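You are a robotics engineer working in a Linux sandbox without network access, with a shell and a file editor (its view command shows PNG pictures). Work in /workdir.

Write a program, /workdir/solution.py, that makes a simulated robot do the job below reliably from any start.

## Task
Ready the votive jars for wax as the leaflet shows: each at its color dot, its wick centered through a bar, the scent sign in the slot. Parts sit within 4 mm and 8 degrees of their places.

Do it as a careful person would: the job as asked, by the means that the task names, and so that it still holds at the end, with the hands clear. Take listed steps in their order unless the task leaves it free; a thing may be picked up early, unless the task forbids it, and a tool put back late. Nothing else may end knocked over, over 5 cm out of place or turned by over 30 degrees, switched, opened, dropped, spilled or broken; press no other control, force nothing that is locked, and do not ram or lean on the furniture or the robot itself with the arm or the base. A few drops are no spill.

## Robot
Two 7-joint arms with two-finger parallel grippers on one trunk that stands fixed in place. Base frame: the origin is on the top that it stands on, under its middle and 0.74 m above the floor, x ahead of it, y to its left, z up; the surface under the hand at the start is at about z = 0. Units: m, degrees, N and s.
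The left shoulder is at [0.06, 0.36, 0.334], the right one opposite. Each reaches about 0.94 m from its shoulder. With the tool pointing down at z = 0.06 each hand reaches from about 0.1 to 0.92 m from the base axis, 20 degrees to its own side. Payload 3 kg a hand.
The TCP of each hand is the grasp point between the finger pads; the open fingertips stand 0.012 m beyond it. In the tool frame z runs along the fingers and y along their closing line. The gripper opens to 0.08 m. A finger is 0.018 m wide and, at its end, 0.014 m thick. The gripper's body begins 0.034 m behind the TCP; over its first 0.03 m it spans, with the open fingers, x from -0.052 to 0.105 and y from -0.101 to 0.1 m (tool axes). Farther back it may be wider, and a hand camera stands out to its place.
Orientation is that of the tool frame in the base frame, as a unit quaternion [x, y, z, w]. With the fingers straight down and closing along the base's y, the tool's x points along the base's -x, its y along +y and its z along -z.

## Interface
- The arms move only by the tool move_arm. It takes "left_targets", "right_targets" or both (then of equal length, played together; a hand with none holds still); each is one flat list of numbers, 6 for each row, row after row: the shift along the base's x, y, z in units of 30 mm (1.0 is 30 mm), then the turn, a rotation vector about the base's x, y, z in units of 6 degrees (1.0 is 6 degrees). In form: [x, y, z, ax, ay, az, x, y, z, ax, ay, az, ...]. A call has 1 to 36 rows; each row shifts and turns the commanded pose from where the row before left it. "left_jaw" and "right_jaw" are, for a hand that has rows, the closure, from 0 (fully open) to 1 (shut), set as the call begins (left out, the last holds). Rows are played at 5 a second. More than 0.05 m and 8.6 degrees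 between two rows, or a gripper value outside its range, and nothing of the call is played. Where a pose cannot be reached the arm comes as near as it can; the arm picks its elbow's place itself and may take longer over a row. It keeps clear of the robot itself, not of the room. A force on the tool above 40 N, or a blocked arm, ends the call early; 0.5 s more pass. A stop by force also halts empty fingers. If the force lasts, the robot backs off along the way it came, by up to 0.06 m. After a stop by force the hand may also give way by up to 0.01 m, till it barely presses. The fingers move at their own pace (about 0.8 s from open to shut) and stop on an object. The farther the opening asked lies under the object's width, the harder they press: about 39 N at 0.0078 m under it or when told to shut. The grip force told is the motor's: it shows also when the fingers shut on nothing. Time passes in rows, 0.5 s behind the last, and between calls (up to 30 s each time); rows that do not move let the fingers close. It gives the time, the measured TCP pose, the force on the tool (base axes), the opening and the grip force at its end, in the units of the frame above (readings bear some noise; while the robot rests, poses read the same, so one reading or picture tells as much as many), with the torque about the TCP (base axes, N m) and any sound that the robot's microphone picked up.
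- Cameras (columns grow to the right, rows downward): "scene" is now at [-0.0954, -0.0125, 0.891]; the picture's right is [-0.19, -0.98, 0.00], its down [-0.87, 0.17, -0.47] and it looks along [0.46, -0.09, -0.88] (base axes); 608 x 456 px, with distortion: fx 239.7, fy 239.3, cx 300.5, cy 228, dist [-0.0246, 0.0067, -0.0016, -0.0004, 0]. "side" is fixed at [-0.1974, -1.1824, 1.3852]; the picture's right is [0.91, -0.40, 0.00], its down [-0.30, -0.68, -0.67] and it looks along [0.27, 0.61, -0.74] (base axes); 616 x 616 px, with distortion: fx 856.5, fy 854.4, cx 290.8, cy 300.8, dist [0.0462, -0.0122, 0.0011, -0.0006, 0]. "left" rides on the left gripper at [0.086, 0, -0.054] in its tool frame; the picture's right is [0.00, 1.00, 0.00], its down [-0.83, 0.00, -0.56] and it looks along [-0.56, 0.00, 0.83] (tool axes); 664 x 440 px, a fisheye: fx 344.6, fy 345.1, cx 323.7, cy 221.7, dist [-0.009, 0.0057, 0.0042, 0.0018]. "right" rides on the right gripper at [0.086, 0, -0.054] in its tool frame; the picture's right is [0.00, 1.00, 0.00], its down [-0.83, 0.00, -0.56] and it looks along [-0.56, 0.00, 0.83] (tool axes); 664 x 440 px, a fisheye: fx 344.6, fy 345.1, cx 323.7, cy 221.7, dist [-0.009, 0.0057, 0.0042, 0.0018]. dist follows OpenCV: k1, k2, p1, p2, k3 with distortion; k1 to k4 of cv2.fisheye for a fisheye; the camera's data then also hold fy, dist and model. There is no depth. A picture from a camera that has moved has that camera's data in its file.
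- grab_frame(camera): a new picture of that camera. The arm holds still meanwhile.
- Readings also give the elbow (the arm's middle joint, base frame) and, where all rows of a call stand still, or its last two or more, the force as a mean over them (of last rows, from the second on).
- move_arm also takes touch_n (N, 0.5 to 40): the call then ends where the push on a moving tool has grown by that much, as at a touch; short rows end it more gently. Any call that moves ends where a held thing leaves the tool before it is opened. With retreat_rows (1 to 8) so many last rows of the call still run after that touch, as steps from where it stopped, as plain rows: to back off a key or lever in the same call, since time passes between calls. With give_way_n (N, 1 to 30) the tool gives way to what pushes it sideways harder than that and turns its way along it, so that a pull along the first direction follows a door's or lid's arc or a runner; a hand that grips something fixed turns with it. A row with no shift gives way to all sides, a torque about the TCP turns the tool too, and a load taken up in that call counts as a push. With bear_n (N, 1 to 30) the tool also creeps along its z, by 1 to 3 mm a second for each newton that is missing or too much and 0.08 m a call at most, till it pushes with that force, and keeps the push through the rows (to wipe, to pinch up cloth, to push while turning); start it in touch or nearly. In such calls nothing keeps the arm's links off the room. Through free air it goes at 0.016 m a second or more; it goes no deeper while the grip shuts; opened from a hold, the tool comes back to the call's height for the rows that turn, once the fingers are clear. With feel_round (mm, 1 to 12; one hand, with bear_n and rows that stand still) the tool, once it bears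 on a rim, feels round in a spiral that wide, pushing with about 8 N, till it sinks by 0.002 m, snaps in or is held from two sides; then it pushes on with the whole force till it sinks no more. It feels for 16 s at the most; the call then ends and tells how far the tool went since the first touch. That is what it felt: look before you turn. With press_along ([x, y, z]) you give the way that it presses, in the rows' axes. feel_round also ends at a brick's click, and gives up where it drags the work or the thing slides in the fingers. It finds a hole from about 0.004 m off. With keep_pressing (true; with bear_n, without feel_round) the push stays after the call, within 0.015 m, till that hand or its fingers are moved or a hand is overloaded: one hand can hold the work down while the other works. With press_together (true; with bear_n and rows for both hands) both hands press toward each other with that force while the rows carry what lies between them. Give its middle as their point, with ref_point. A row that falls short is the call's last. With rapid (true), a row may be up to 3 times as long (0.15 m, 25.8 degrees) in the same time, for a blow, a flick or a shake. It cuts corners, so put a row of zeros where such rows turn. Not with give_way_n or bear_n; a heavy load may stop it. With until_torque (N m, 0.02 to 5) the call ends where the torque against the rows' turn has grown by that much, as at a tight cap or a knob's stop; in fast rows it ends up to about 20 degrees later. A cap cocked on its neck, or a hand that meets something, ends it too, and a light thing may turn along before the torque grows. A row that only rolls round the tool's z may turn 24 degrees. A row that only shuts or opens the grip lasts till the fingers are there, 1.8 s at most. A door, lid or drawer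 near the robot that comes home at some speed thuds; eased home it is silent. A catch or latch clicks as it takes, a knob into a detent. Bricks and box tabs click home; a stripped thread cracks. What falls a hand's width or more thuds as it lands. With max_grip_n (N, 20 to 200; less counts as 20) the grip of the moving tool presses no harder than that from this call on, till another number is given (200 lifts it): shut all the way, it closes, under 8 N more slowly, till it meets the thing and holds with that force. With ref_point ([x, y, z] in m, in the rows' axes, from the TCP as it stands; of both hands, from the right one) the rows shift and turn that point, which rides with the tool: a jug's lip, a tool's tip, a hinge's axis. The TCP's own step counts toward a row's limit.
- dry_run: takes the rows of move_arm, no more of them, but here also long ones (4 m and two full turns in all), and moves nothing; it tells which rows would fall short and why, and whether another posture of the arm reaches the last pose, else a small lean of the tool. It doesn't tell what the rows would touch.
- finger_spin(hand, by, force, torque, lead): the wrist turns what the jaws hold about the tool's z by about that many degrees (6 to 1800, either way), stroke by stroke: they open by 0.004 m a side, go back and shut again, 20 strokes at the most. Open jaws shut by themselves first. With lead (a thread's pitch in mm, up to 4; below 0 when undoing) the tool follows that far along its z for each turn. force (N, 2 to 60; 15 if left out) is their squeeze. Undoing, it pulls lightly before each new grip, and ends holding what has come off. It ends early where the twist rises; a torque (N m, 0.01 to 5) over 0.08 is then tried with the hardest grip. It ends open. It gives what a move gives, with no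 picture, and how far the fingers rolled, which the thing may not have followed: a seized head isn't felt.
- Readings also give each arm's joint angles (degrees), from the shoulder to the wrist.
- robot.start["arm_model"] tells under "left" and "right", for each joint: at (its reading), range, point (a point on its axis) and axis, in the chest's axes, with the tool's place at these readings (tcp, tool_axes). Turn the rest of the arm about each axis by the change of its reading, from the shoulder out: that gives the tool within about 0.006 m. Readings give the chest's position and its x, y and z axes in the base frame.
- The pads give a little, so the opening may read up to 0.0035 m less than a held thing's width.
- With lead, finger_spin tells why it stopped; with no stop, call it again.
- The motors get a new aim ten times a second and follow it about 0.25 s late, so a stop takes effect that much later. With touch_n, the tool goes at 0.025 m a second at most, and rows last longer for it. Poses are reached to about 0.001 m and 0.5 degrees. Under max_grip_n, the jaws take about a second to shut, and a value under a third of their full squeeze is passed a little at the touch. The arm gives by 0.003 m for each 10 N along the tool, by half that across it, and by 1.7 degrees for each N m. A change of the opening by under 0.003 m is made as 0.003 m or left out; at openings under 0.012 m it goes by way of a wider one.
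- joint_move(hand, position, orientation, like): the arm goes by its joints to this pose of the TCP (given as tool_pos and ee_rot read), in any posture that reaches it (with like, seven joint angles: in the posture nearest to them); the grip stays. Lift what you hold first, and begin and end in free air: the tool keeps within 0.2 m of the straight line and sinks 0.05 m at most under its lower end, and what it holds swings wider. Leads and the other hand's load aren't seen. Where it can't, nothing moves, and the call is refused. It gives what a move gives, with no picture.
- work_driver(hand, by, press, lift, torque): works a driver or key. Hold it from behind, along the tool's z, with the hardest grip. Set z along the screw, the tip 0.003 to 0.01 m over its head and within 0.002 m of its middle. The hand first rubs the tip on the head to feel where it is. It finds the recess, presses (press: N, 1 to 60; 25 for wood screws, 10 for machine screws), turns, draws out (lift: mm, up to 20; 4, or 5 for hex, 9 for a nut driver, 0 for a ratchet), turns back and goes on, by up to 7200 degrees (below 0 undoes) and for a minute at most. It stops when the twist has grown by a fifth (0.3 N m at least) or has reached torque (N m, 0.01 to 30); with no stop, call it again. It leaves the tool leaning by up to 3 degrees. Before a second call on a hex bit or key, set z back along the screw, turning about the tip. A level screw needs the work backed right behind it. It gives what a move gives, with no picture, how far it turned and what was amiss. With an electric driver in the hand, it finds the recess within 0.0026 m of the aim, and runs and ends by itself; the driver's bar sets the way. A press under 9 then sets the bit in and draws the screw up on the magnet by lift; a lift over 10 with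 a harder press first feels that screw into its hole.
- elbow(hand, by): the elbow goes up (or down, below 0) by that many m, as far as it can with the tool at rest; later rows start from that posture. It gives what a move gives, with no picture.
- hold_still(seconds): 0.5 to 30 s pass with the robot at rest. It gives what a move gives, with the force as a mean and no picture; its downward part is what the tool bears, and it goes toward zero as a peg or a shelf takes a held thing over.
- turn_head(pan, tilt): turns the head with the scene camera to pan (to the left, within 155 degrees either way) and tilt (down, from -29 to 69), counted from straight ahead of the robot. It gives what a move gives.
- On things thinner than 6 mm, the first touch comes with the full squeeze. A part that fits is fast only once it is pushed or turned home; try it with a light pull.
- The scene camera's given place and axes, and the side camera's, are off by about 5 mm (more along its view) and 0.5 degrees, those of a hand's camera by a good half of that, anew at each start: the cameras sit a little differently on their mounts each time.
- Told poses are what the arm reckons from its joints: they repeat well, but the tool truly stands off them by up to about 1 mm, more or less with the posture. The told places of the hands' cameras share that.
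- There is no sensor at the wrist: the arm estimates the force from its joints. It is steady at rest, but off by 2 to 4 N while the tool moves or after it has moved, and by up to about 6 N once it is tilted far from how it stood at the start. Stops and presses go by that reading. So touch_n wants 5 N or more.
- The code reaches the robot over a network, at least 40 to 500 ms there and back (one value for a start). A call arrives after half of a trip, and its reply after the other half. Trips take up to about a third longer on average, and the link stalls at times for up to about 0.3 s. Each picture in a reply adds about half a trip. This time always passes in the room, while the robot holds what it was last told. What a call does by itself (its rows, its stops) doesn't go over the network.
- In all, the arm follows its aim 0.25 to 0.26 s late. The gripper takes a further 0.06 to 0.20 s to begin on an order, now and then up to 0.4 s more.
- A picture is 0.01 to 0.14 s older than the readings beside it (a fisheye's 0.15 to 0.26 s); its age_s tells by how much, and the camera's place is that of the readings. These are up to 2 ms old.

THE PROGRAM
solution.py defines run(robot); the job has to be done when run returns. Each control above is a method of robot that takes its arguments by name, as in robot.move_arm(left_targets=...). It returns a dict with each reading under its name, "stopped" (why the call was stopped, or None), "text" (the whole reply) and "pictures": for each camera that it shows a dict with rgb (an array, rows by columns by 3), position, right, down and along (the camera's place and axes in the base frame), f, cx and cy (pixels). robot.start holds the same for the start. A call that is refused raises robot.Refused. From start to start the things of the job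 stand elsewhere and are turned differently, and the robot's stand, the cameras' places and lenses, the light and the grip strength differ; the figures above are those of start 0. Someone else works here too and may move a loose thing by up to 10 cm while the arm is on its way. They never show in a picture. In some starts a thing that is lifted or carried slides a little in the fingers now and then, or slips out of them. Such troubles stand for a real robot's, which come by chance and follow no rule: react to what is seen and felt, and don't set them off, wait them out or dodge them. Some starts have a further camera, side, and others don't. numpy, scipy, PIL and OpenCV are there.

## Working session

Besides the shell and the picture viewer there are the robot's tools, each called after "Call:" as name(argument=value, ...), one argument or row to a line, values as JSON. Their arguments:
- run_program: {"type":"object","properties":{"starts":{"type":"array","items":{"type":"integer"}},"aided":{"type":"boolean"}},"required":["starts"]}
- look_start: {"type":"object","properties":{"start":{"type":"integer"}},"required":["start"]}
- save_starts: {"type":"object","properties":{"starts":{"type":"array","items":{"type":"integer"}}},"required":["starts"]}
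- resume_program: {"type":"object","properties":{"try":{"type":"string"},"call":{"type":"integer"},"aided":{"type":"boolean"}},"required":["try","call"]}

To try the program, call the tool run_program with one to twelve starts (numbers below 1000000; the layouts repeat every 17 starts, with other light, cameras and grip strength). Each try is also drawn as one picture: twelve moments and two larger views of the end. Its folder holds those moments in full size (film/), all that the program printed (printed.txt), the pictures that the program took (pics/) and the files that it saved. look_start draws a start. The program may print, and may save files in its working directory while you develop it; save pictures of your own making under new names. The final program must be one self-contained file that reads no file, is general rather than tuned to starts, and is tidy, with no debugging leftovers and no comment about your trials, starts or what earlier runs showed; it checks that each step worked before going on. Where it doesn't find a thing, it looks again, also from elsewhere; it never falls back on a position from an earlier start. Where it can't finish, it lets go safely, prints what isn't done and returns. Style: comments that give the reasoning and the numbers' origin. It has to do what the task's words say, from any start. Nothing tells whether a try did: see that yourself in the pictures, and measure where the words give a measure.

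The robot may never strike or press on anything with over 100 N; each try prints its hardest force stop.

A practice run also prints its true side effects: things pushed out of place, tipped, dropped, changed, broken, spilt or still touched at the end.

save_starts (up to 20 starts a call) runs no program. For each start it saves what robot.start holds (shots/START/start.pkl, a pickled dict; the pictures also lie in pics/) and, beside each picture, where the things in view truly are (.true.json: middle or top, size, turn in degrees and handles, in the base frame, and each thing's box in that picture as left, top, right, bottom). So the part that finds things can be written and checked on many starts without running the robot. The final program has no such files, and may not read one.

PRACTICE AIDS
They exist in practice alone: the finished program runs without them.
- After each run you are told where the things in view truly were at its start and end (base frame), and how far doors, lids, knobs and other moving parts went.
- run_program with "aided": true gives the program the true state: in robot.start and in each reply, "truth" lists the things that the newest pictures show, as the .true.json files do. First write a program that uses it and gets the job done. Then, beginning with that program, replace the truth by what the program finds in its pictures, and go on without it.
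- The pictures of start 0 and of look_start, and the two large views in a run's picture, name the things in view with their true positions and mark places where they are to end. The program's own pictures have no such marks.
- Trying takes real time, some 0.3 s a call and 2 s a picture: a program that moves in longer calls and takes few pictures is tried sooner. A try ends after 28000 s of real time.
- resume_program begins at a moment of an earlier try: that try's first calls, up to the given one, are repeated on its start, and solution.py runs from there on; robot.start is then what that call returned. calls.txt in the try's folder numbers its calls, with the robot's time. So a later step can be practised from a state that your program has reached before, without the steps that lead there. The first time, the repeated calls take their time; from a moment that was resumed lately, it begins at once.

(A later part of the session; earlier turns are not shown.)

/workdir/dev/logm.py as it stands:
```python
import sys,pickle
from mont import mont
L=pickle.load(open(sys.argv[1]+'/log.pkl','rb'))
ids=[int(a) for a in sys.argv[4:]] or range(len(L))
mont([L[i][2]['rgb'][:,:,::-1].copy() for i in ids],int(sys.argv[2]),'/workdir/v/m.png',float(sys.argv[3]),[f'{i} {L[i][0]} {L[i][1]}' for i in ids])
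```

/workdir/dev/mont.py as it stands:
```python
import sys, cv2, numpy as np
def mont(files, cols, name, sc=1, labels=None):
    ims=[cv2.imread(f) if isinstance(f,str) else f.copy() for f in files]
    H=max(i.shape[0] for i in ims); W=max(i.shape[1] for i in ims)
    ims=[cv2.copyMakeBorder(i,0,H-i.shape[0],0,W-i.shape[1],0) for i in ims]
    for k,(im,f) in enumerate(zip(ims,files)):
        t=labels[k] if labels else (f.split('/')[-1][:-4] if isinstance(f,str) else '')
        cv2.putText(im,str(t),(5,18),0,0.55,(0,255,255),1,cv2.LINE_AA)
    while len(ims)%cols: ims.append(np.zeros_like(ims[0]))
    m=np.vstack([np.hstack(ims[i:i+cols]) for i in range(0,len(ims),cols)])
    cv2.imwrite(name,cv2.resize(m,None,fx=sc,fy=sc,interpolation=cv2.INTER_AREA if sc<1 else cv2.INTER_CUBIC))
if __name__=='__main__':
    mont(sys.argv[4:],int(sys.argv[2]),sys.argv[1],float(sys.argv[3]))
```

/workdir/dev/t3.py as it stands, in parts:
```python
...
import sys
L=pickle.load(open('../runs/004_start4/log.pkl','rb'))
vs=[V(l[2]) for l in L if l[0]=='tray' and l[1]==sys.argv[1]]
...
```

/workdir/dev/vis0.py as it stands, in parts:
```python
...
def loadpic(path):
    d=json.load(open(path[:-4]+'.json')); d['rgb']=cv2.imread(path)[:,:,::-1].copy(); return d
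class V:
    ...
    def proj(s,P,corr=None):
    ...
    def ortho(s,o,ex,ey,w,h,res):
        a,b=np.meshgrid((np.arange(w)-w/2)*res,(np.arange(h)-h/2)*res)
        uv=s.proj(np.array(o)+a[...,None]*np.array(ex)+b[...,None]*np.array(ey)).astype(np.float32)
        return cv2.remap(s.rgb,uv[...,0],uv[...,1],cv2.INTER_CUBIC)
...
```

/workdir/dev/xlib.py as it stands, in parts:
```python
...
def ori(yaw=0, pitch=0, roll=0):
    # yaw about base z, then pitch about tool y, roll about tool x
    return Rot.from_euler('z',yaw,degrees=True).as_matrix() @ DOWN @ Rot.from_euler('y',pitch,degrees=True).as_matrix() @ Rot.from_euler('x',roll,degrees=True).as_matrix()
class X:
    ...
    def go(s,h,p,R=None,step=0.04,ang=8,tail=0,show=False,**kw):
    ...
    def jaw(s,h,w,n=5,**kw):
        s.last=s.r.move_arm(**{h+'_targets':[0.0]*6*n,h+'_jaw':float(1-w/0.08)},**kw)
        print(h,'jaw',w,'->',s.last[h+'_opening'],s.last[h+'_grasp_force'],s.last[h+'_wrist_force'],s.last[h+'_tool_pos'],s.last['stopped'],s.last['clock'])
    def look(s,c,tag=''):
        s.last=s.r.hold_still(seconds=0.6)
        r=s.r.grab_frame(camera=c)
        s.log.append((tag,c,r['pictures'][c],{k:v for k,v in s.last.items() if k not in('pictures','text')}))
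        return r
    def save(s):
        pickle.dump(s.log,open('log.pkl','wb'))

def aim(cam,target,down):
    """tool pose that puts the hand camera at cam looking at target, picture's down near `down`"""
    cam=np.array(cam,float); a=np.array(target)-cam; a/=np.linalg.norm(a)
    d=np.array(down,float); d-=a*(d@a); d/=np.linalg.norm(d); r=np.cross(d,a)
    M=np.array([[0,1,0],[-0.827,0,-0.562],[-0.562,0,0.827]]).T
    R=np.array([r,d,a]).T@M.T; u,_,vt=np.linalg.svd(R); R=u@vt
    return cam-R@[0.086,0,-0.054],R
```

View /workdir/v/m.png

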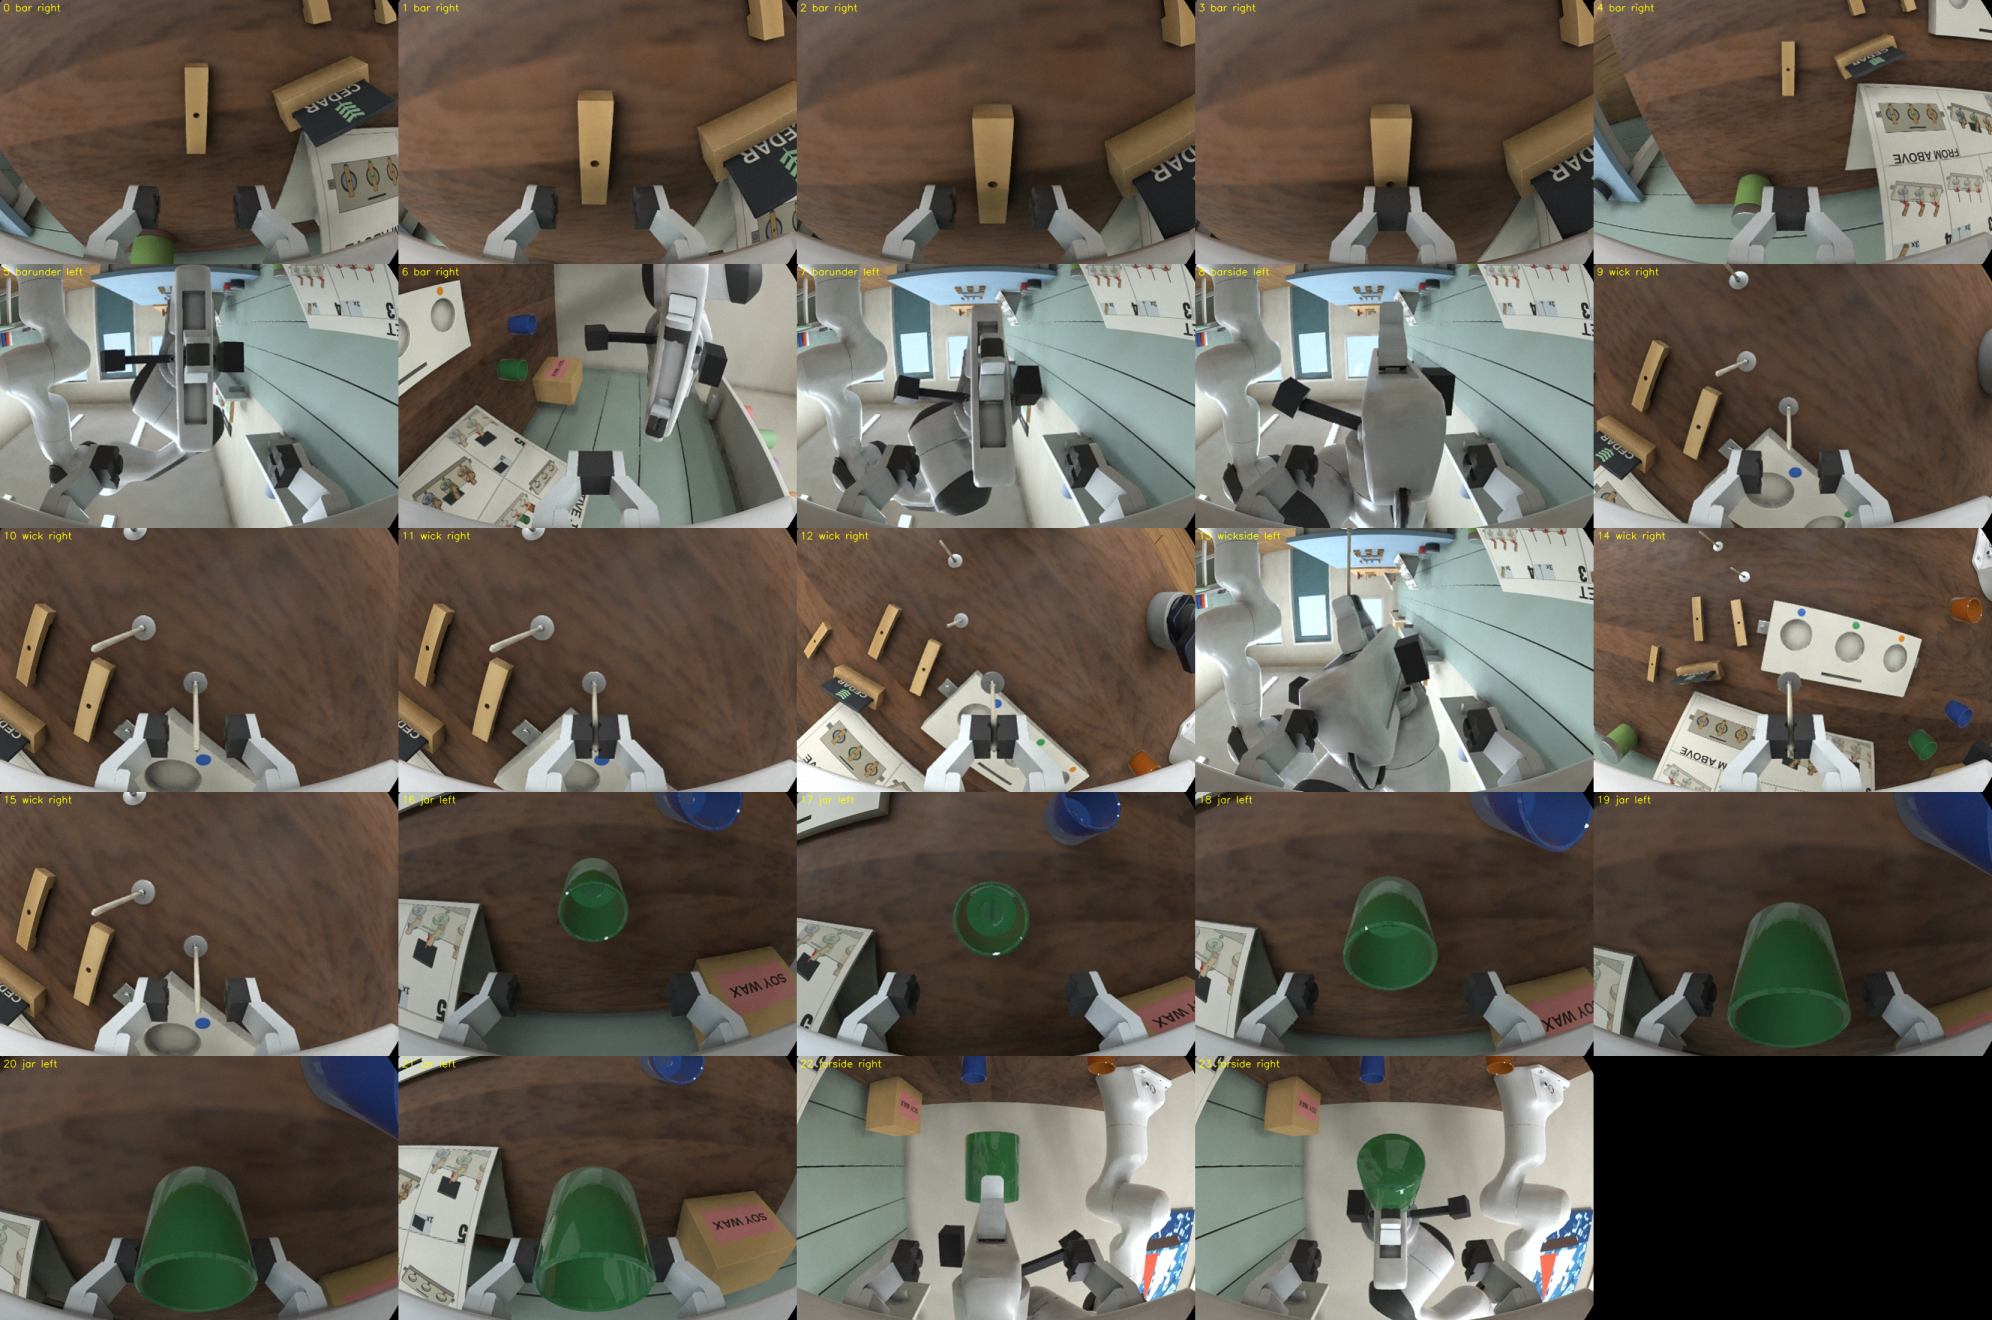

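```bash
cd /workdir; ls runs/005_start3/pics/*right.png | head -16 | tr '\n' ' '; python3 - <<'EOF'
import cv2,glob,numpy as np,json
fs=sorted(glob.glob('runs/005_start3/pics/*right.png'))[1:14]
def g(f): return cv2.GaussianBlur(cv2.imread(f,0).astype(np.float32),(0,0),1)[20:260,250:560]
a=g(fs[4])
for f in fs:
    w=np.eye(2,3,dtype=np.float32); _,w=cv2.findTransformECC(a,g(f),w,cv2.MOTION_TRANSLATION,(3,100,1e-6))
    d=json.load(open(f[:-4]+'.json'))
    print(f[-13:],np.round(w[:,2],2),d['position'],d['along'],d['age_s'])
EOF
```

```text
runs/005_start3/pics/000_right.png runs/005_start3/pics/005_right.png runs/005_start3/pics/007_right.png runs/005_start3/pics/009_right.png runs/005_start3/pics/011_right.png runs/005_start3/pics/014_right.png runs/005_start3/pics/016_right.png runs/005_start3/pics/018_right.png runs/005_start3/pics/020_right.png runs/005_start3/pics/023_right.png runs/005_start3/pics/025_right.png runs/005_start3/pics/027_right.png runs/005_start3/pics/029_right.png runs/005_start3/pics/031_right.png runs/005_start3/pics/039_right.png runs/005_start3/pics/042_right.png 005_right.png [0.01 0.02] [0.3817, -0.3985, 0.3055] [0.5545, -0.0883, -0.8275] 0.161
007_right.png [-0.01 -0.01] [0.3817, -0.3984, 0.3055] [0.5545, -0.0883, -0.8275] 0.187
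009_right.png [0.   0.02] [0.3817, -0.3985, 0.3055] [0.5545, -0.0883, -0.8275] 0.19
011_right.png [-0.01  0.01] [0.3817, -0.3984, 0.3055] [0.5545, -0.0883, -0.8275] 0.159
014_right.png [0. 0.] [0.3817, -0.3985, 0.3055] [0.5545, -0.0883, -0.8275] 0.162
016_right.png [-0.    0.02] [0.3817, -0.3984, 0.3055] [0.5545, -0.0883, -0.8275] 0.175
018_right.png [-0.01 -0.01] [0.3817, -0.3984, 0.3055] [0.5545, -0.0883, -0.8275] 0.192
020_right.png [-0.05 -0.95] [0.3829, -0.3983, 0.3055] [0.5546, -0.0883, -0.8275] 0.162
023_right.png [-0.04 -0.96] [0.3829, -0.3983, 0.3055] [0.5546, -0.0883, -0.8275] 0.188
025_right.png [-0.05 -0.96] [0.3829, -0.3983, 0.3055] [0.5547, -0.0883, -0.8275] 0.18
027_right.png [-0.05 -0.96] [0.3829, -0.3983, 0.3055] [0.5547, -0.0883, -0.8275] 0.173
029_right.png [-0.03 -0.98] [0.3829, -0.3983, 0.3055] [0.5547, -0.0883, -0.8275] 0.165
031_right.png [-0.05 -0.97] [0.3829, -0.3983, 0.3055] [0.5547, -0.0883, -0.8275] 0.167
```

```bash
cd /workdir/dev && cat > e4.py <<'EOF'
def find(x,name,near):
    tr=x.r.grab_frame(camera='side')['truth']
    t=min([t for t in tr if t['name']==name],key=lambda t:np.linalg.norm(np.array(t['centre'][:2])-near[:2]))
    print('truth',t['name'],t['centre'],t['yaw'],t['tilt']); return t
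def run(robot):
    x=X(robot)
    x.go('left',[0.40,0.35,0.33])
    x.go('right',[0.45,-0.392,0.25],ori(-14))
    x.jaw('right',0.04)
    x.go('right',[0.45,-0.392,0.09])
    t=find(x,'wick bar',np.array([0.45,-0.392])); c=t['centre']; yaw=(t['yaw']+90)%180-90
    x.go('right',[c[0],c[1],0.09],ori(yaw)); x.look('right','bar')
    x.go('right',[c[0],c[1],0.05],ori(yaw)); x.look('right','bar')
    x.go('right',[c[0],c[1],0.018],ori(yaw),touch_n=8); x.look('right','bar')
    x.jaw('right',0.0,max_grip_n=20,n=8); x.look('right','bar')
    x.go('right',[c[0],c[1],0.25]); x.look('right','bar')
    x.go('right',[0.40,-0.10,0.30],ori(0,0,-80))
    x.go('left',[0.35,0.25,0.3])
    p,R=aim([0.39,0.06,0.275],[0.40,-0.10,0.33],[0,0,1]); x.go('left',p,R); x.look('left','barunder')
    x.go('right',[0.40,-0.08,0.28],ori(0,0,-95)); x.look('left','barunder')
    x.go('right',[0.40,-0.10,0.27],ori(0,0,-45)); x.look('left','barunder')
    x.go('right',[0.40,-0.13,0.26],ori(0,0,0)); x.look('left','barside')
    x.go('right',[c[0],c[1],0.25],ori(yaw))
    x.go('left',[0.35,0.3,0.3],ori())
    x.go('right',[c[0],c[1],0.03])
    x.go('right',[c[0],c[1],0.010],touch_n=6,show=True)
    x.jaw('right',0.03)
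    x.go('right',[c[0],c[1],0.2])
    # table touch for finger length
    x.go('right',[0.55,-0.4,0.2],ori()); x.go('right',[0.55,-0.4,0.03]); x.go('right',[0.55,-0.4,0.0],touch_n=5); x.look('right','touch')
    x.go('right',[0.55,-0.4,0.2])
    # sign
    x.go('right',[0.455,-0.194,0.2],ori(-89+180))
    x.go('right',[0.455,-0.194,0.13])
    t=find(x,'scent sign',np.array([0.455,-0.194])); c=t['centre']; yaw=t['yaw']+180
    x.go('right',[c[0],c[1],0.13],ori(yaw)); x.look('right','sign')
    x.go('right',[c[0],c[1],0.09],ori(yaw)); x.look('right','sign')
    x.go('right',[c[0],c[1],0.062],touch_n=8); x.look('right','sign')
    x.jaw('right',0.0,max_grip_n=20,n=8); x.look('right','sign')
    x.go('right',[c[0],c[1],0.10],step=0.005); x.look('right','sign')
    x.go('right',[c[0],c[1],0.15]); x.look('right','sign')
    x.go('right',[0.41,-0.0,0.15]); x.look('right','sign')
    x.go('right',[0.41,-0.0,0.09]); x.look('right','sign')
    x.go('right',[0.40,-0.13,0.26]);
    p,R=aim([0.39,0.06,0.235],[0.40,-0.10,0.29],[0,0,1]); x.go('left',p,R); x.look('left','signside')
    x.go('right',[0.40,-0.13,0.26],ori(0)); x.look('left','signside')
    x.save()
EOF
cat xlib.py e4.py > ../solution.py
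```

```text
(no output)
```

Call:
run_program(
  starts=[13],
  aided=true,
)

```text
start 13: the program ran to its end; ended at 98 s after 80 calls; force stops 0; side effects: scent sign is still touched; picture: runs/006_start13/film.png
truly, at the start (base frame, m): amber votive jar middle [0.214, 0.151, 0.031], turned -61.0 degrees; tabbed wick middle [0.12, -0.064, 0.045], turned -86.0 degrees; wick bar middle [0.39, -0.198, 0.007], turned 57.0 degrees; green votive jar middle [0.443, 0.223, 0.031], turned -179.0 degrees; tabbed wick middle [0.241, -0.204, 0.045], turned -114.0 degrees; wick bar middle [0.414, -0.315, 0.007], turned 163.0 degrees; blue votive jar middle [0.324, 0.382, 0.031], turned -178.0 degrees; tabbed wick middle [0.271, -0.356, 0.045], turned -79.0 degrees; wick bar middle [0.45, -0.392, 0.007], turned 166.0 degrees; scent sign middle [0.455, -0.194, 0.038], turned -89.0 degrees; leaflet middle [0.608, 0.012, 0.133], turned -96.0 degrees; scent oil tin middle [0.699, -0.47, 0.055], turned 0.0 degrees; sign block middle [0.455, -0.194, 0.013], turned -89.0 degrees; soy wax box middle [0.689, 0.53, 0.07], turned -84.0 degrees
truly, at the end (base frame, m): amber votive jar middle [0.214, 0.151, 0.031], turned -61.0 degrees; tabbed wick middle [0.12, -0.064, 0.045], turned -86.0 degrees; wick bar middle [0.39, -0.198, 0.007], turned 57.0 degrees; green votive jar middle [0.443, 0.223, 0.031], turned -179.0 degrees; tabbed wick middle [0.241, -0.204, 0.045], turned -114.0 degrees; wick bar middle [0.414, -0.315, 0.007], turned 163.0 degrees; blue votive jar middle [0.324, 0.382, 0.031], turned -178.0 degrees; tabbed wick middle [0.271, -0.356, 0.045], turned -79.0 degrees; wick bar middle [0.45, -0.393, 0.007], turned 166.0 degrees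; scent sign middle [0.4, -0.131, 0.225], turned 180.0 degrees; sign block middle [0.455, -0.194, 0.013], turned -89.0 degrees; leaflet middle [0.609, 0.012, 0.133], turned -95.0 degrees
en 0.0298 0.1
right go [ 0.55 -0.4   0.2 ] err mm [ 0.9  0.2 -0.1] deg [-0.23  0.23  0.  ] stop None t 54.6 F [-1.6, -0.2, -0.4] open 0.0298 0.0
right go [ 0.55 -0.4   0.03] err mm [-0.8  0.4  0. ] deg [-0.   -0.12 -0.23] stop None t 56.2 F [-1.2, -0.2, 0.0] open 0.0298 0.0
right go [ 0.55 -0.4   0.  ] err mm [-0.3 -0.4 12.1] deg [0. 0. 0.] stop stopped in row 1 (right hand): the force on the tool changed by as much as was asked; the commanded pose now lies on the row's line, as far along as the tool got t 57.9 F [-0.5, 0.2, -0.3] open 0.0298 0.1
right go [ 0.55 -0.4   0.2 ] err mm [-0.3  0.3  0.6] deg [0. 0. 0.] stop None t 60.8 F [0.2, 0.0, 0.1] open 0.0298 0.1
right go [ 0.455 -0.194  0.2  ] err mm [0.6 0.  0. ] deg [-0.08  0.08 -0.03] stop None t 63.8 F [0.0, -0.7, 0.6] open 0.0298 0.0
right go [ 0.455 -0.194  0.13 ] err mm [-0.5 -0.8  0.5] deg [ 0.08 -0.08 -0.16] stop None t 64.7 F [-0.2, -0.4, 1.0] open 0.0298 0.1
truth scent sign [0.455, -0.194, 0.038] -89.0 0
right go [ 0.455 -0.194  0.13 ] err mm [ 0.1  0.2 -0.8] deg [0.  0.  0.3] stop None t 65.6 F [0.2, -0.6, 0.1] open 0.0298 0.1
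right go [ 0.455 -0.194  0.09 ] err mm [-0.4  0.2  0.7] deg [ 0.    0.   -0.11] stop None t 67.9 F [-1.2, 0.5, 0.6] open 0.0298 0.1
right go [ 0.455 -0.194  0.062] err mm [ 0.6  0.2 10.8] deg [ 0.08 -0.4  -0.  ] stop stopped in row 1 (right hand): the force on the tool changed by as much as was asked; the commanded pose now lies on the row's line, as far along as the tool got t 70.9 F [-1.1, 0.8, 0.3] open 0.0298 0.1
right jaw 0.0 -> 0.0043 17.8 [-0.8, -0.9, 0.8] [0.4556, -0.1938, 0.0727] None 75.3
right go [ 0.455 -0.194  0.1  ] err mm [0.2 0.4 0.8] deg [0. 0. 0.] stop None t 78.4 F [-0.1, -0.3, -0.7] open 0.0043 18.3
right go [ 0.455 -0.194  0.15 ] err mm [-0.6 -0.5 -0.2] deg [-0.    0.16  0.  ] stop None t 80.7 F [-0.7, 0.0, -0.4] open 0.0043 17.7
right go [ 0.41 -0.    0.15] err mm [0.3 0.6 1. ] deg [-0.08  0.08  0.4 ] stop None t 83.5 F [-0.6, 1.3, 0.2] open 0.0043 18.1
right go [ 0.41 -0.    0.09] err mm [-0.9  0.4 -0.3] deg [0. 0. 0.] stop None t 85.8 F [-1.0, -0.1, 0.1] open 0.0043 18.0
right go [ 0.4  -0.13  0.26] err mm [ 0.  -0.1  0.3] deg [0. 0. 0.] stop None t 88.9 F [-0.8, 0.8, 0.1] open 0.0043 17.5
left go [ 0.3947 -0.0146  0.3038] err mm [-0.5 -0.2 -0.4] deg [-0.02 -0.18 -0.07] stop None t 92.3 F [-3.2, 0.9, -5.1] open 0.08 0.1
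right go [ 0.4  -0.13  0.26] err mm [-0.2 -0.4 -0.6] deg [0.   0.   0.11] stop None t 96.5 F [-0.2, -0.3, 0.4] open 0.0043 18.4
```

```bash
cd /workdir; cut -c1-230 runs/006_start13/printed.txt | grep -E "stopped|jaw" | head; python3 dev/logm.py runs/006_start13 5 0.6
```

```text
right jaw 0.04 -> 0.04 0.1 [-0.1, 2.0, -0.7] [0.45, -0.3921, 0.2501] None 6.7
right jaw 0.0 -> 0.0178 17.0 [-1.3, 0.0, -0.2] [0.4499, -0.3918, 0.018] None 19.0
right go [ 0.45  -0.392  0.01 ] err mm [ 0.1 -0.1  7.2] deg [0.01 0.11 0.  ] stop stopped in row 1 (right hand): the force on the tool changed by as much as was asked; the commanded pose now lies on the row's line, as far along as
stopped in row 1 (right hand): the force on the tool changed by as much as was asked; the commanded pose now lies on the row's line, as far along as the tool got
right jaw 0.03 -> 0.0298 0.0 [-0.9, 0.0, -0.6] [0.4502, -0.3922, 0.0173] None 51.9
right go [ 0.55 -0.4   0.  ] err mm [-0.3 -0.4 12.1] deg [0. 0. 0.] stop stopped in row 1 (right hand): the force on the tool changed by as much as was asked; the commanded pose now lies on the row's line, as far along as the tool
right go [ 0.455 -0.194  0.062] err mm [ 0.6  0.2 10.8] deg [ 0.08 -0.4  -0.  ] stop stopped in row 1 (right hand): the force on the tool changed by as much as was asked; the commanded pose now lies on the row's line, as far along
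right jaw 0.0 -> 0.0043 17.8 [-0.8, -0.9, 0.8] [0.4556, -0.1938, 0.0727] None 75.3
```

View /workdir/v/m.png

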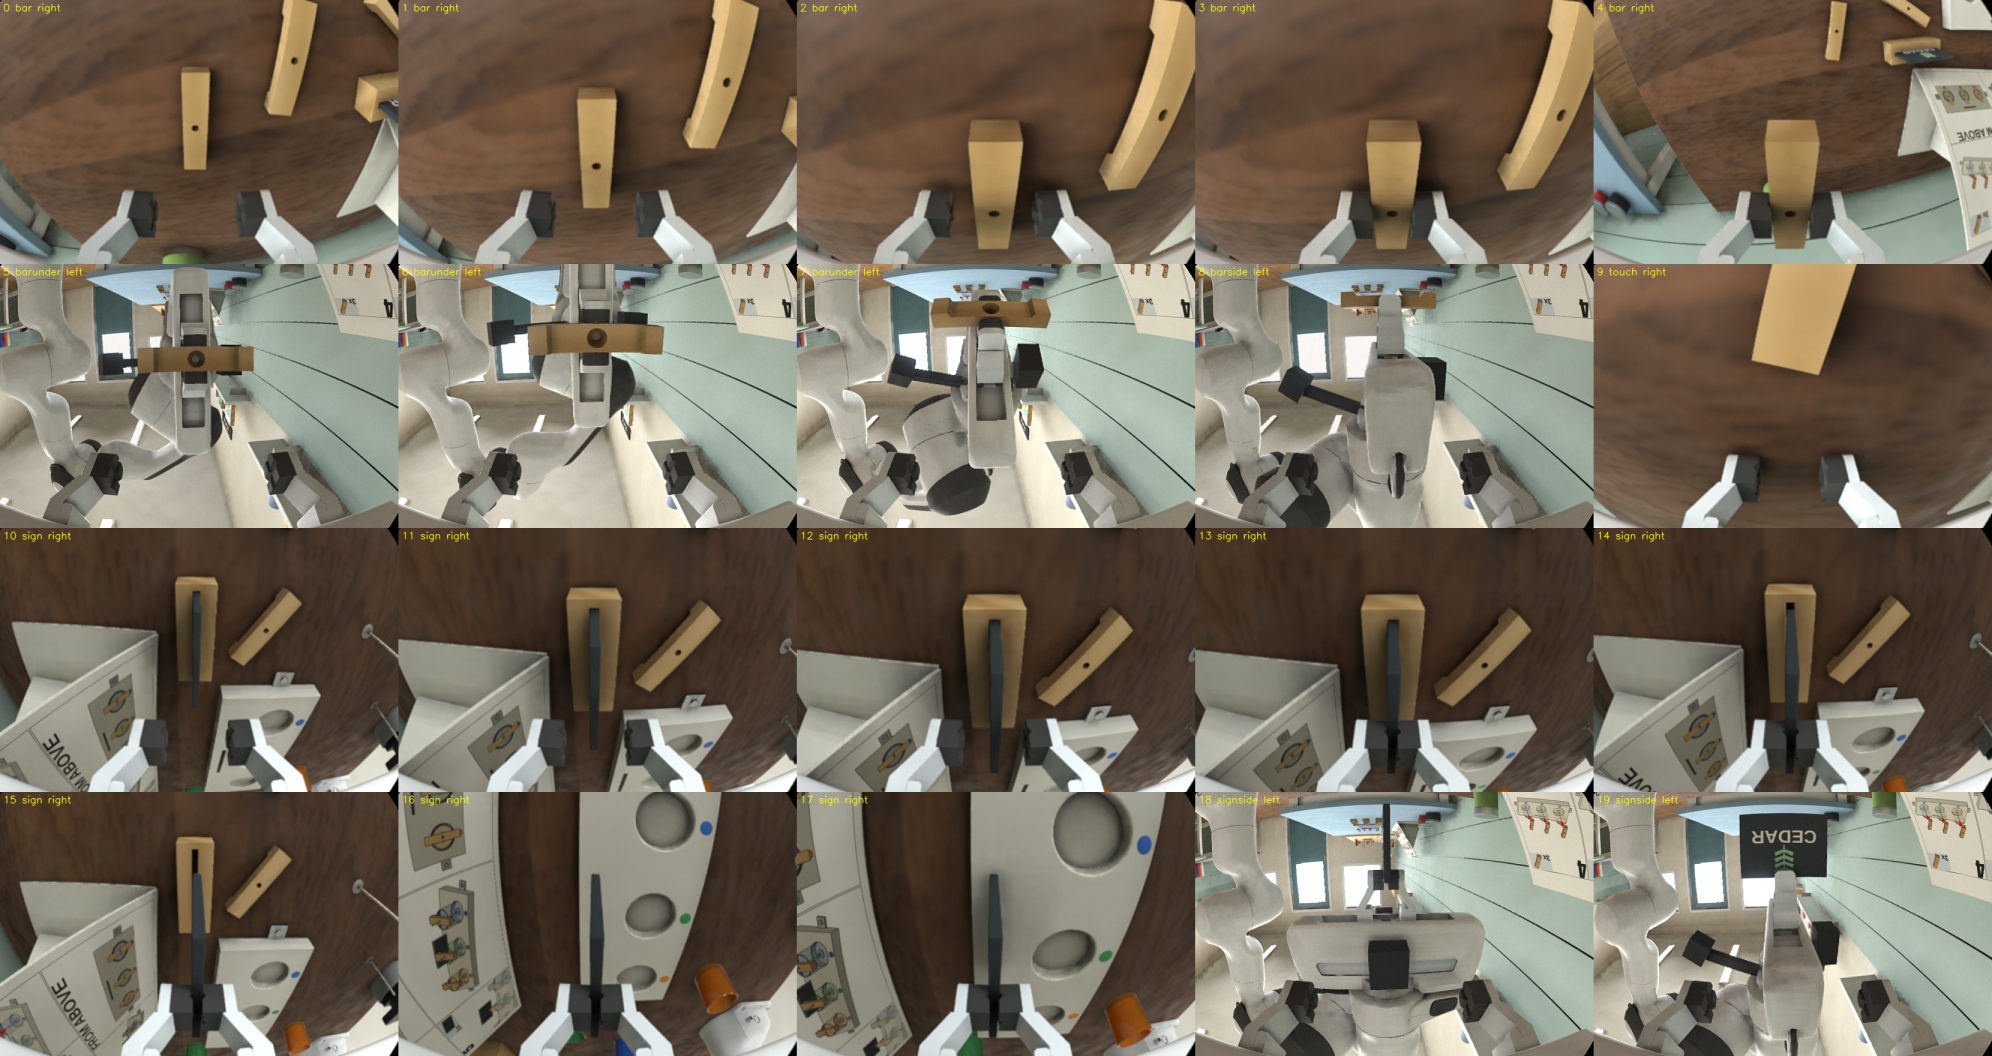

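```bash
cd /workdir/dev; cat > t4.py <<'EOF'
from vis0 import *
from mont import mont
L=pickle.load(open('../runs/006_start13/log.pkl','rb'))
def toolframe(l):
    return np.array(l[3]['right_tool_pos']),Rot.from_quat(l[3]['right_ee_rot']).as_matrix()
def grid(o,res,step):
    o=np.ascontiguousarray(o[:,:,::-1]); h,w=o.shape[:2]
    for k in range(-40,41):
        c=(0,255,255) if k==0 else (255,255,0)
        x=int(round(w/2+k*step/res)); y=int(round(h/2+k*step/res))
        cv2.line(o,(x,0),(x,12),c,1); cv2.line(o,(x,h//2-3),(x,h//2+3),c,1); cv2.line(o,(0,y),(12,y),c,1);cv2.line(o,(w//2-3,y),(w//2+3,y),c,1)
    return o
ims=[]
p,R=toolframe(L[6]); o=V(L[6][2]).ortho(p+R@[0,0,0.013],R[:,0],R[:,1],900,330,0.00011); ims.append(grid(np.clip(o*1.6,0,255).astype(np.uint8),0.00011,0.01))
p,R=toolframe(L[8]); o=V(L[8][2]).ortho(p+R@[0,0.009,0.01],R[:,0],R[:,2],900,330,0.00011); ims.append(grid(np.clip(o*1.6,0,255).astype(np.uint8),0.00011,0.01))
p,R=toolframe(L[19]); o=V(L[19][2]).ortho(p+R@[0,0.0,-0.03],R[:,0],R[:,2],900,700,0.0003); ims.append(grid(o,0.0003,0.01))
p,R=toolframe(L[18]); o=V(L[18][2]).ortho(p+R@[-0.015,0.0,-0.03],R[:,1],R[:,2],900,700,0.0003); ims.append(grid(o,0.0003,0.01))
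cv2.imwrite('../v/m.png',np.vstack([np.hstack(ims[:2]),np.hstack(ims[2:])]))
EOF
python3 t4.py
```

```text
(no output)
```

View /workdir/v/m.png

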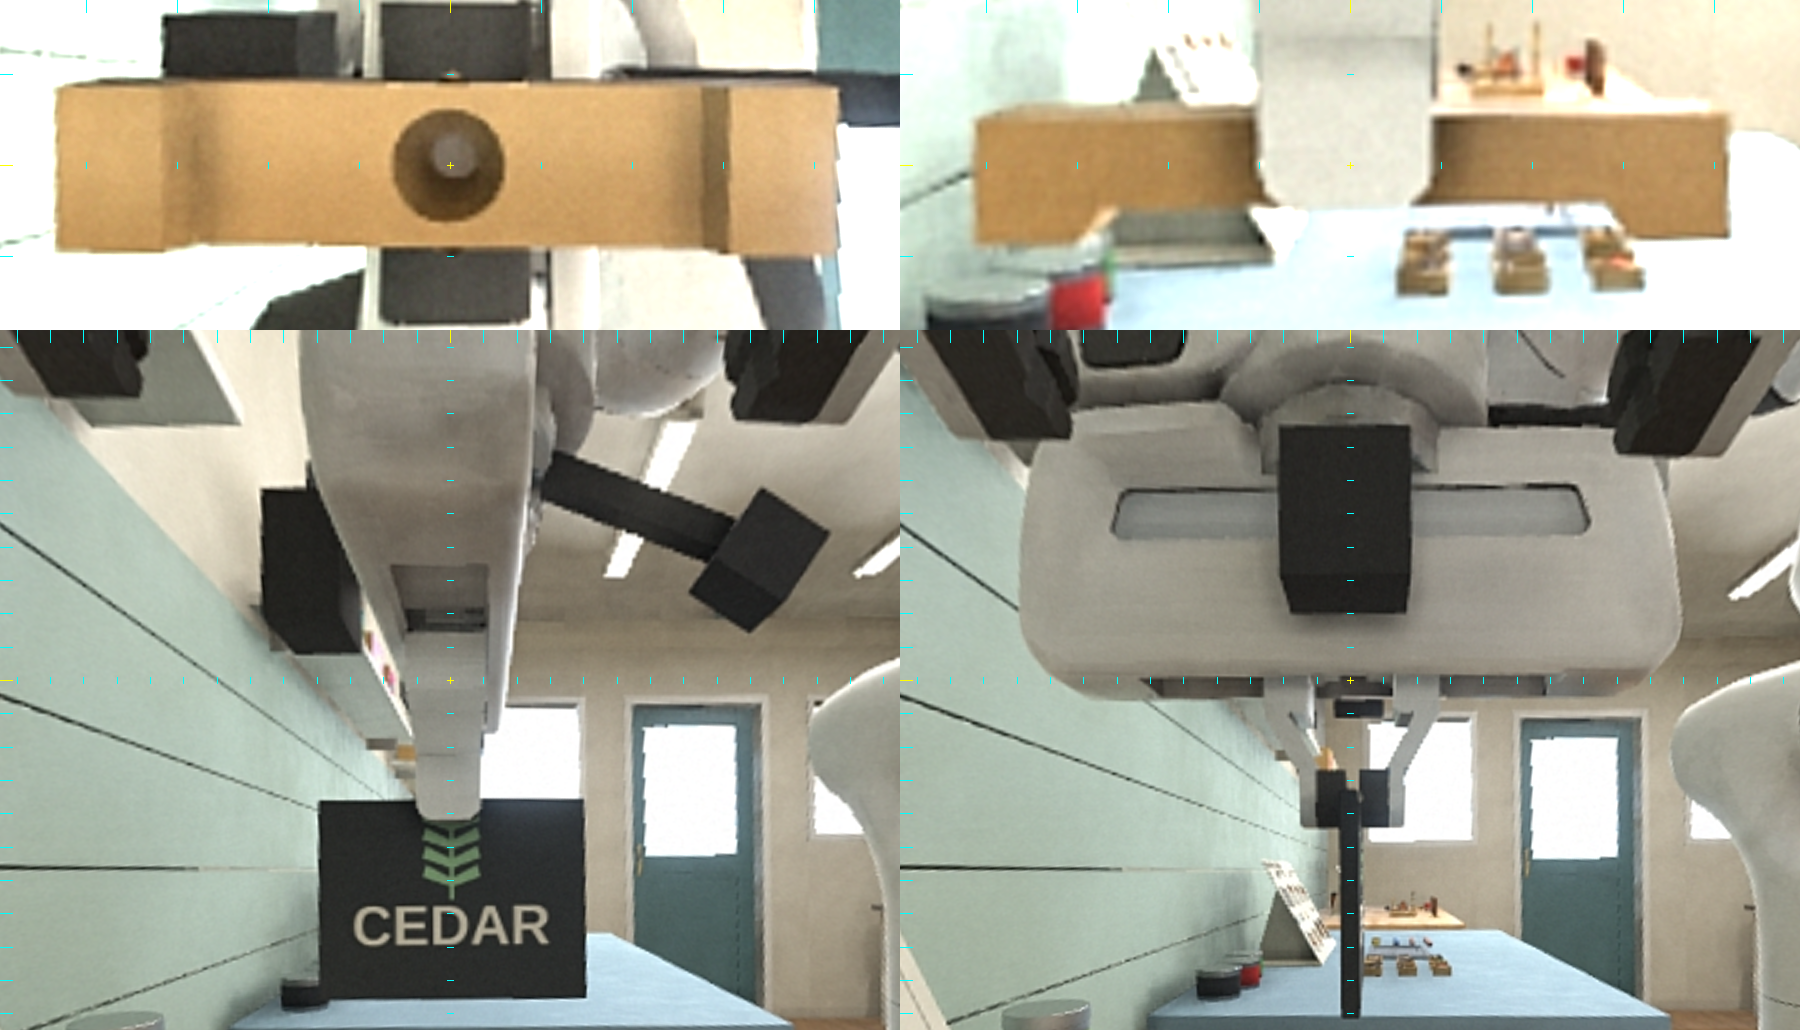

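```bash
cd /workdir/dev; cat > t5.py <<'EOF'
from vis0 import *
exec(open('t4.py').read().split('L=pickle')[0])
src=open('t4.py').read(); exec(src[src.index('def grid'):src.index('ims=[]')])
L=pickle.load(open('../runs/005_start3/log.pkl','rb'))
ims=[]
def br(o,g): return np.clip(o*g,0,255).astype(np.uint8)
o=V(L[17][2]).ortho([0.535,0.245,0.062],[0,1,0],[1,0,0],600,600,0.00012); ims.append(grid(br(o,2.),0.00012,0.005))
o=V(L[17][2]).ortho([0.535,0.245,0.008],[0,1,0],[1,0,0],600,600,0.00012); ims.append(grid(br(o,2.),0.00012,0.005))
o=V(L[22][2]).ortho([0.40,0.12,0.25],[1,0,0],[0,0,-1],600,600,0.00014); ims.append(grid(br(o,1.5),0.00014,0.005))
L=pickle.load(open('../runs/004_start4/log.pkl','rb'))
for i,k,z in((2,0,0.0225),(8,-1,0.0225),(8,-1,0.01)):
    v=V(L[i][2]); v.corr=np.r_[np.array([-3.77,0.24,-0.08])/1000,np.radians([-0.0186,0.107,-0.491])]
    o=v.ortho([0.35023-k*.00088,-0.01912+k*0.1,z+.0007],[0,1,0],[1,0,0],600,600,0.00012); ims.append(grid(br(o,1.2),0.00012,0.005))
cv2.imwrite('../v/m.png',np.vstack([np.hstack(ims[:3]),np.hstack(ims[3:])]))
EOF
python3 t5.py
```

```text
(no output)
```

View /workdir/v/m.png

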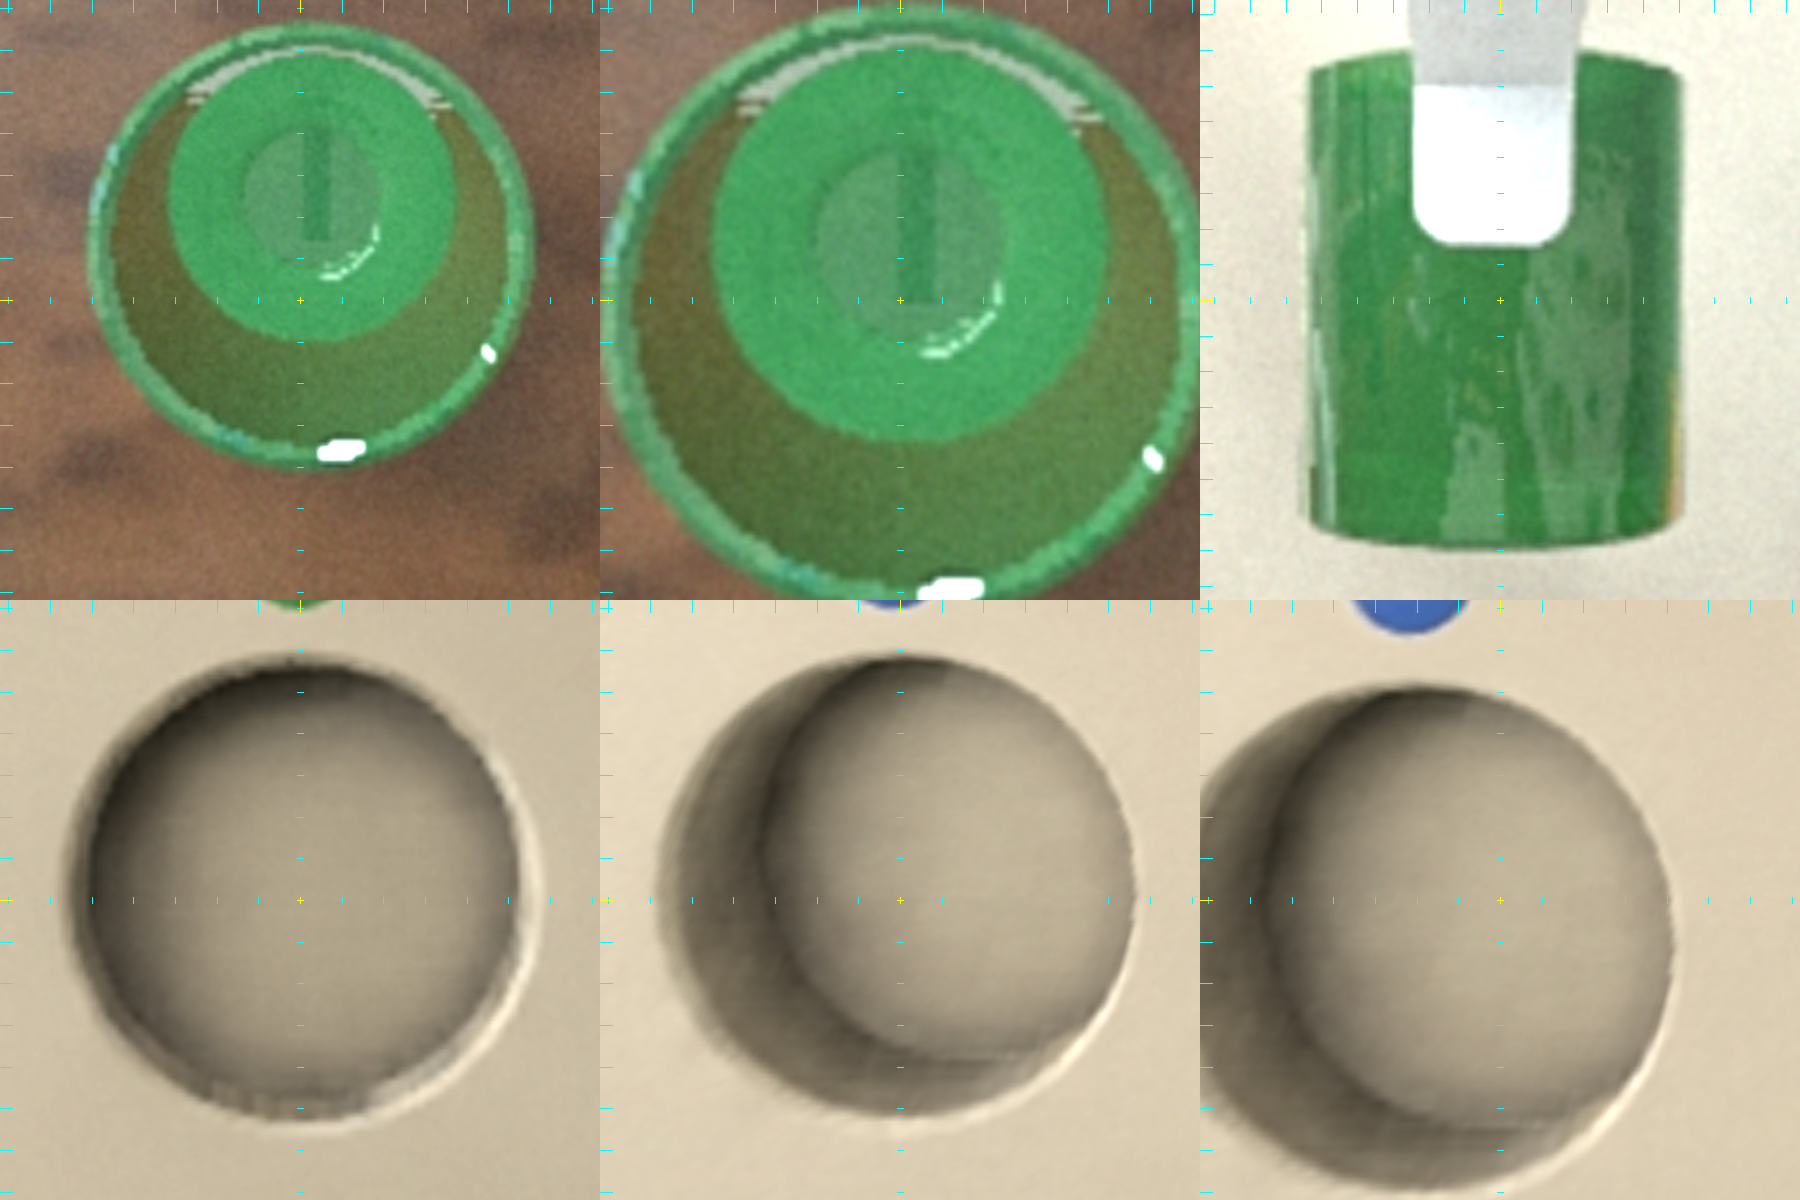

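```bash
cd /workdir/dev; cat > t6.py <<'EOF'
from vis0 import *
from mont import mont
def line(v,im,P,Q,c=(0,255,255)):
    t=np.linspace(0,1,30)[:,None]; uv=v.proj(np.array(P)*(1-t)+np.array(Q)*t)
    cv2.polylines(im,[np.round(uv*16).astype(np.int32)],False,c,1,cv2.LINE_AA,4)
def circ(v,im,C,r,c=(0,255,0)):
    a=np.linspace(0,6.283,50); uv=v.proj(np.array(C)+r*np.c_[np.cos(a),np.sin(a),0*a]); cv2.polylines(im,[np.round(uv*16).astype(np.int32)],False,c,1,cv2.LINE_AA,4)
ims=[]
for s,cam in ((10,'side'),(5,'side'),(9,'side'),(3,'side'),(1,'scene'),(1,'left')):
    v=V(loadpic(f'../shots/{s}/pics/000_{cam}.png')); im=v.rgb[:,:,::-1].copy()
    t=[t for t in json.load(open(f'../shots/{s}/pics/000_scene.true.json'))['things'] if t['name']=='leaflet'][0]
    y=np.radians(t['yaw']); ex=np.array([np.cos(y),np.sin(y),0]); ey=np.array([-np.sin(y),np.cos(y),0]); c=np.array(t['centre'])*[1,1,0]
    P=[c+a*0.21*ex+b*ey+[0,0,z] for a,b,z in((-1,-.0965,0.002),(1,-.0965,0.002),(1,.088,0.265),(-1,.088,0.265))]
    for i in range(4): line(v,im,P[i],P[(i+1)%4])
    for sg in(-1,1):
        circ(v,im,[0.06,sg*.36,0.14],0.06); 
        B=[[0.06+a,sg*.36+b,0.0] for a,b in((-.154,-.095),(.072,-.095),(.072,.095),(-.154,.095))]
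        for i in range(4): line(v,im,B[i],B[(i+1)%4],(0,255,0))
    circ(v,im,[0,0,0],0.045,(0,0,255)); circ(v,im,[0,0,0.04],0.045,(0,0,255)); line(v,im,[0,0,0],[0,0,0.1],(0,0,255)); line(v,im,[0,0,.1],[-0.09,0,0.85],(0,0,255))
    if cam!='side':
        for yy in (0.5,0.6): line(v,im,[0,yy,0],[.75,yy,0],(255,0,255))
        line(v,im,[.75,-.7,0],[.75,.5,0],(255,0,255))
    ims.append(im)
mont(ims,3,'../v/m.png')
EOF
python3 t6.py
```

```text
(no output)
```

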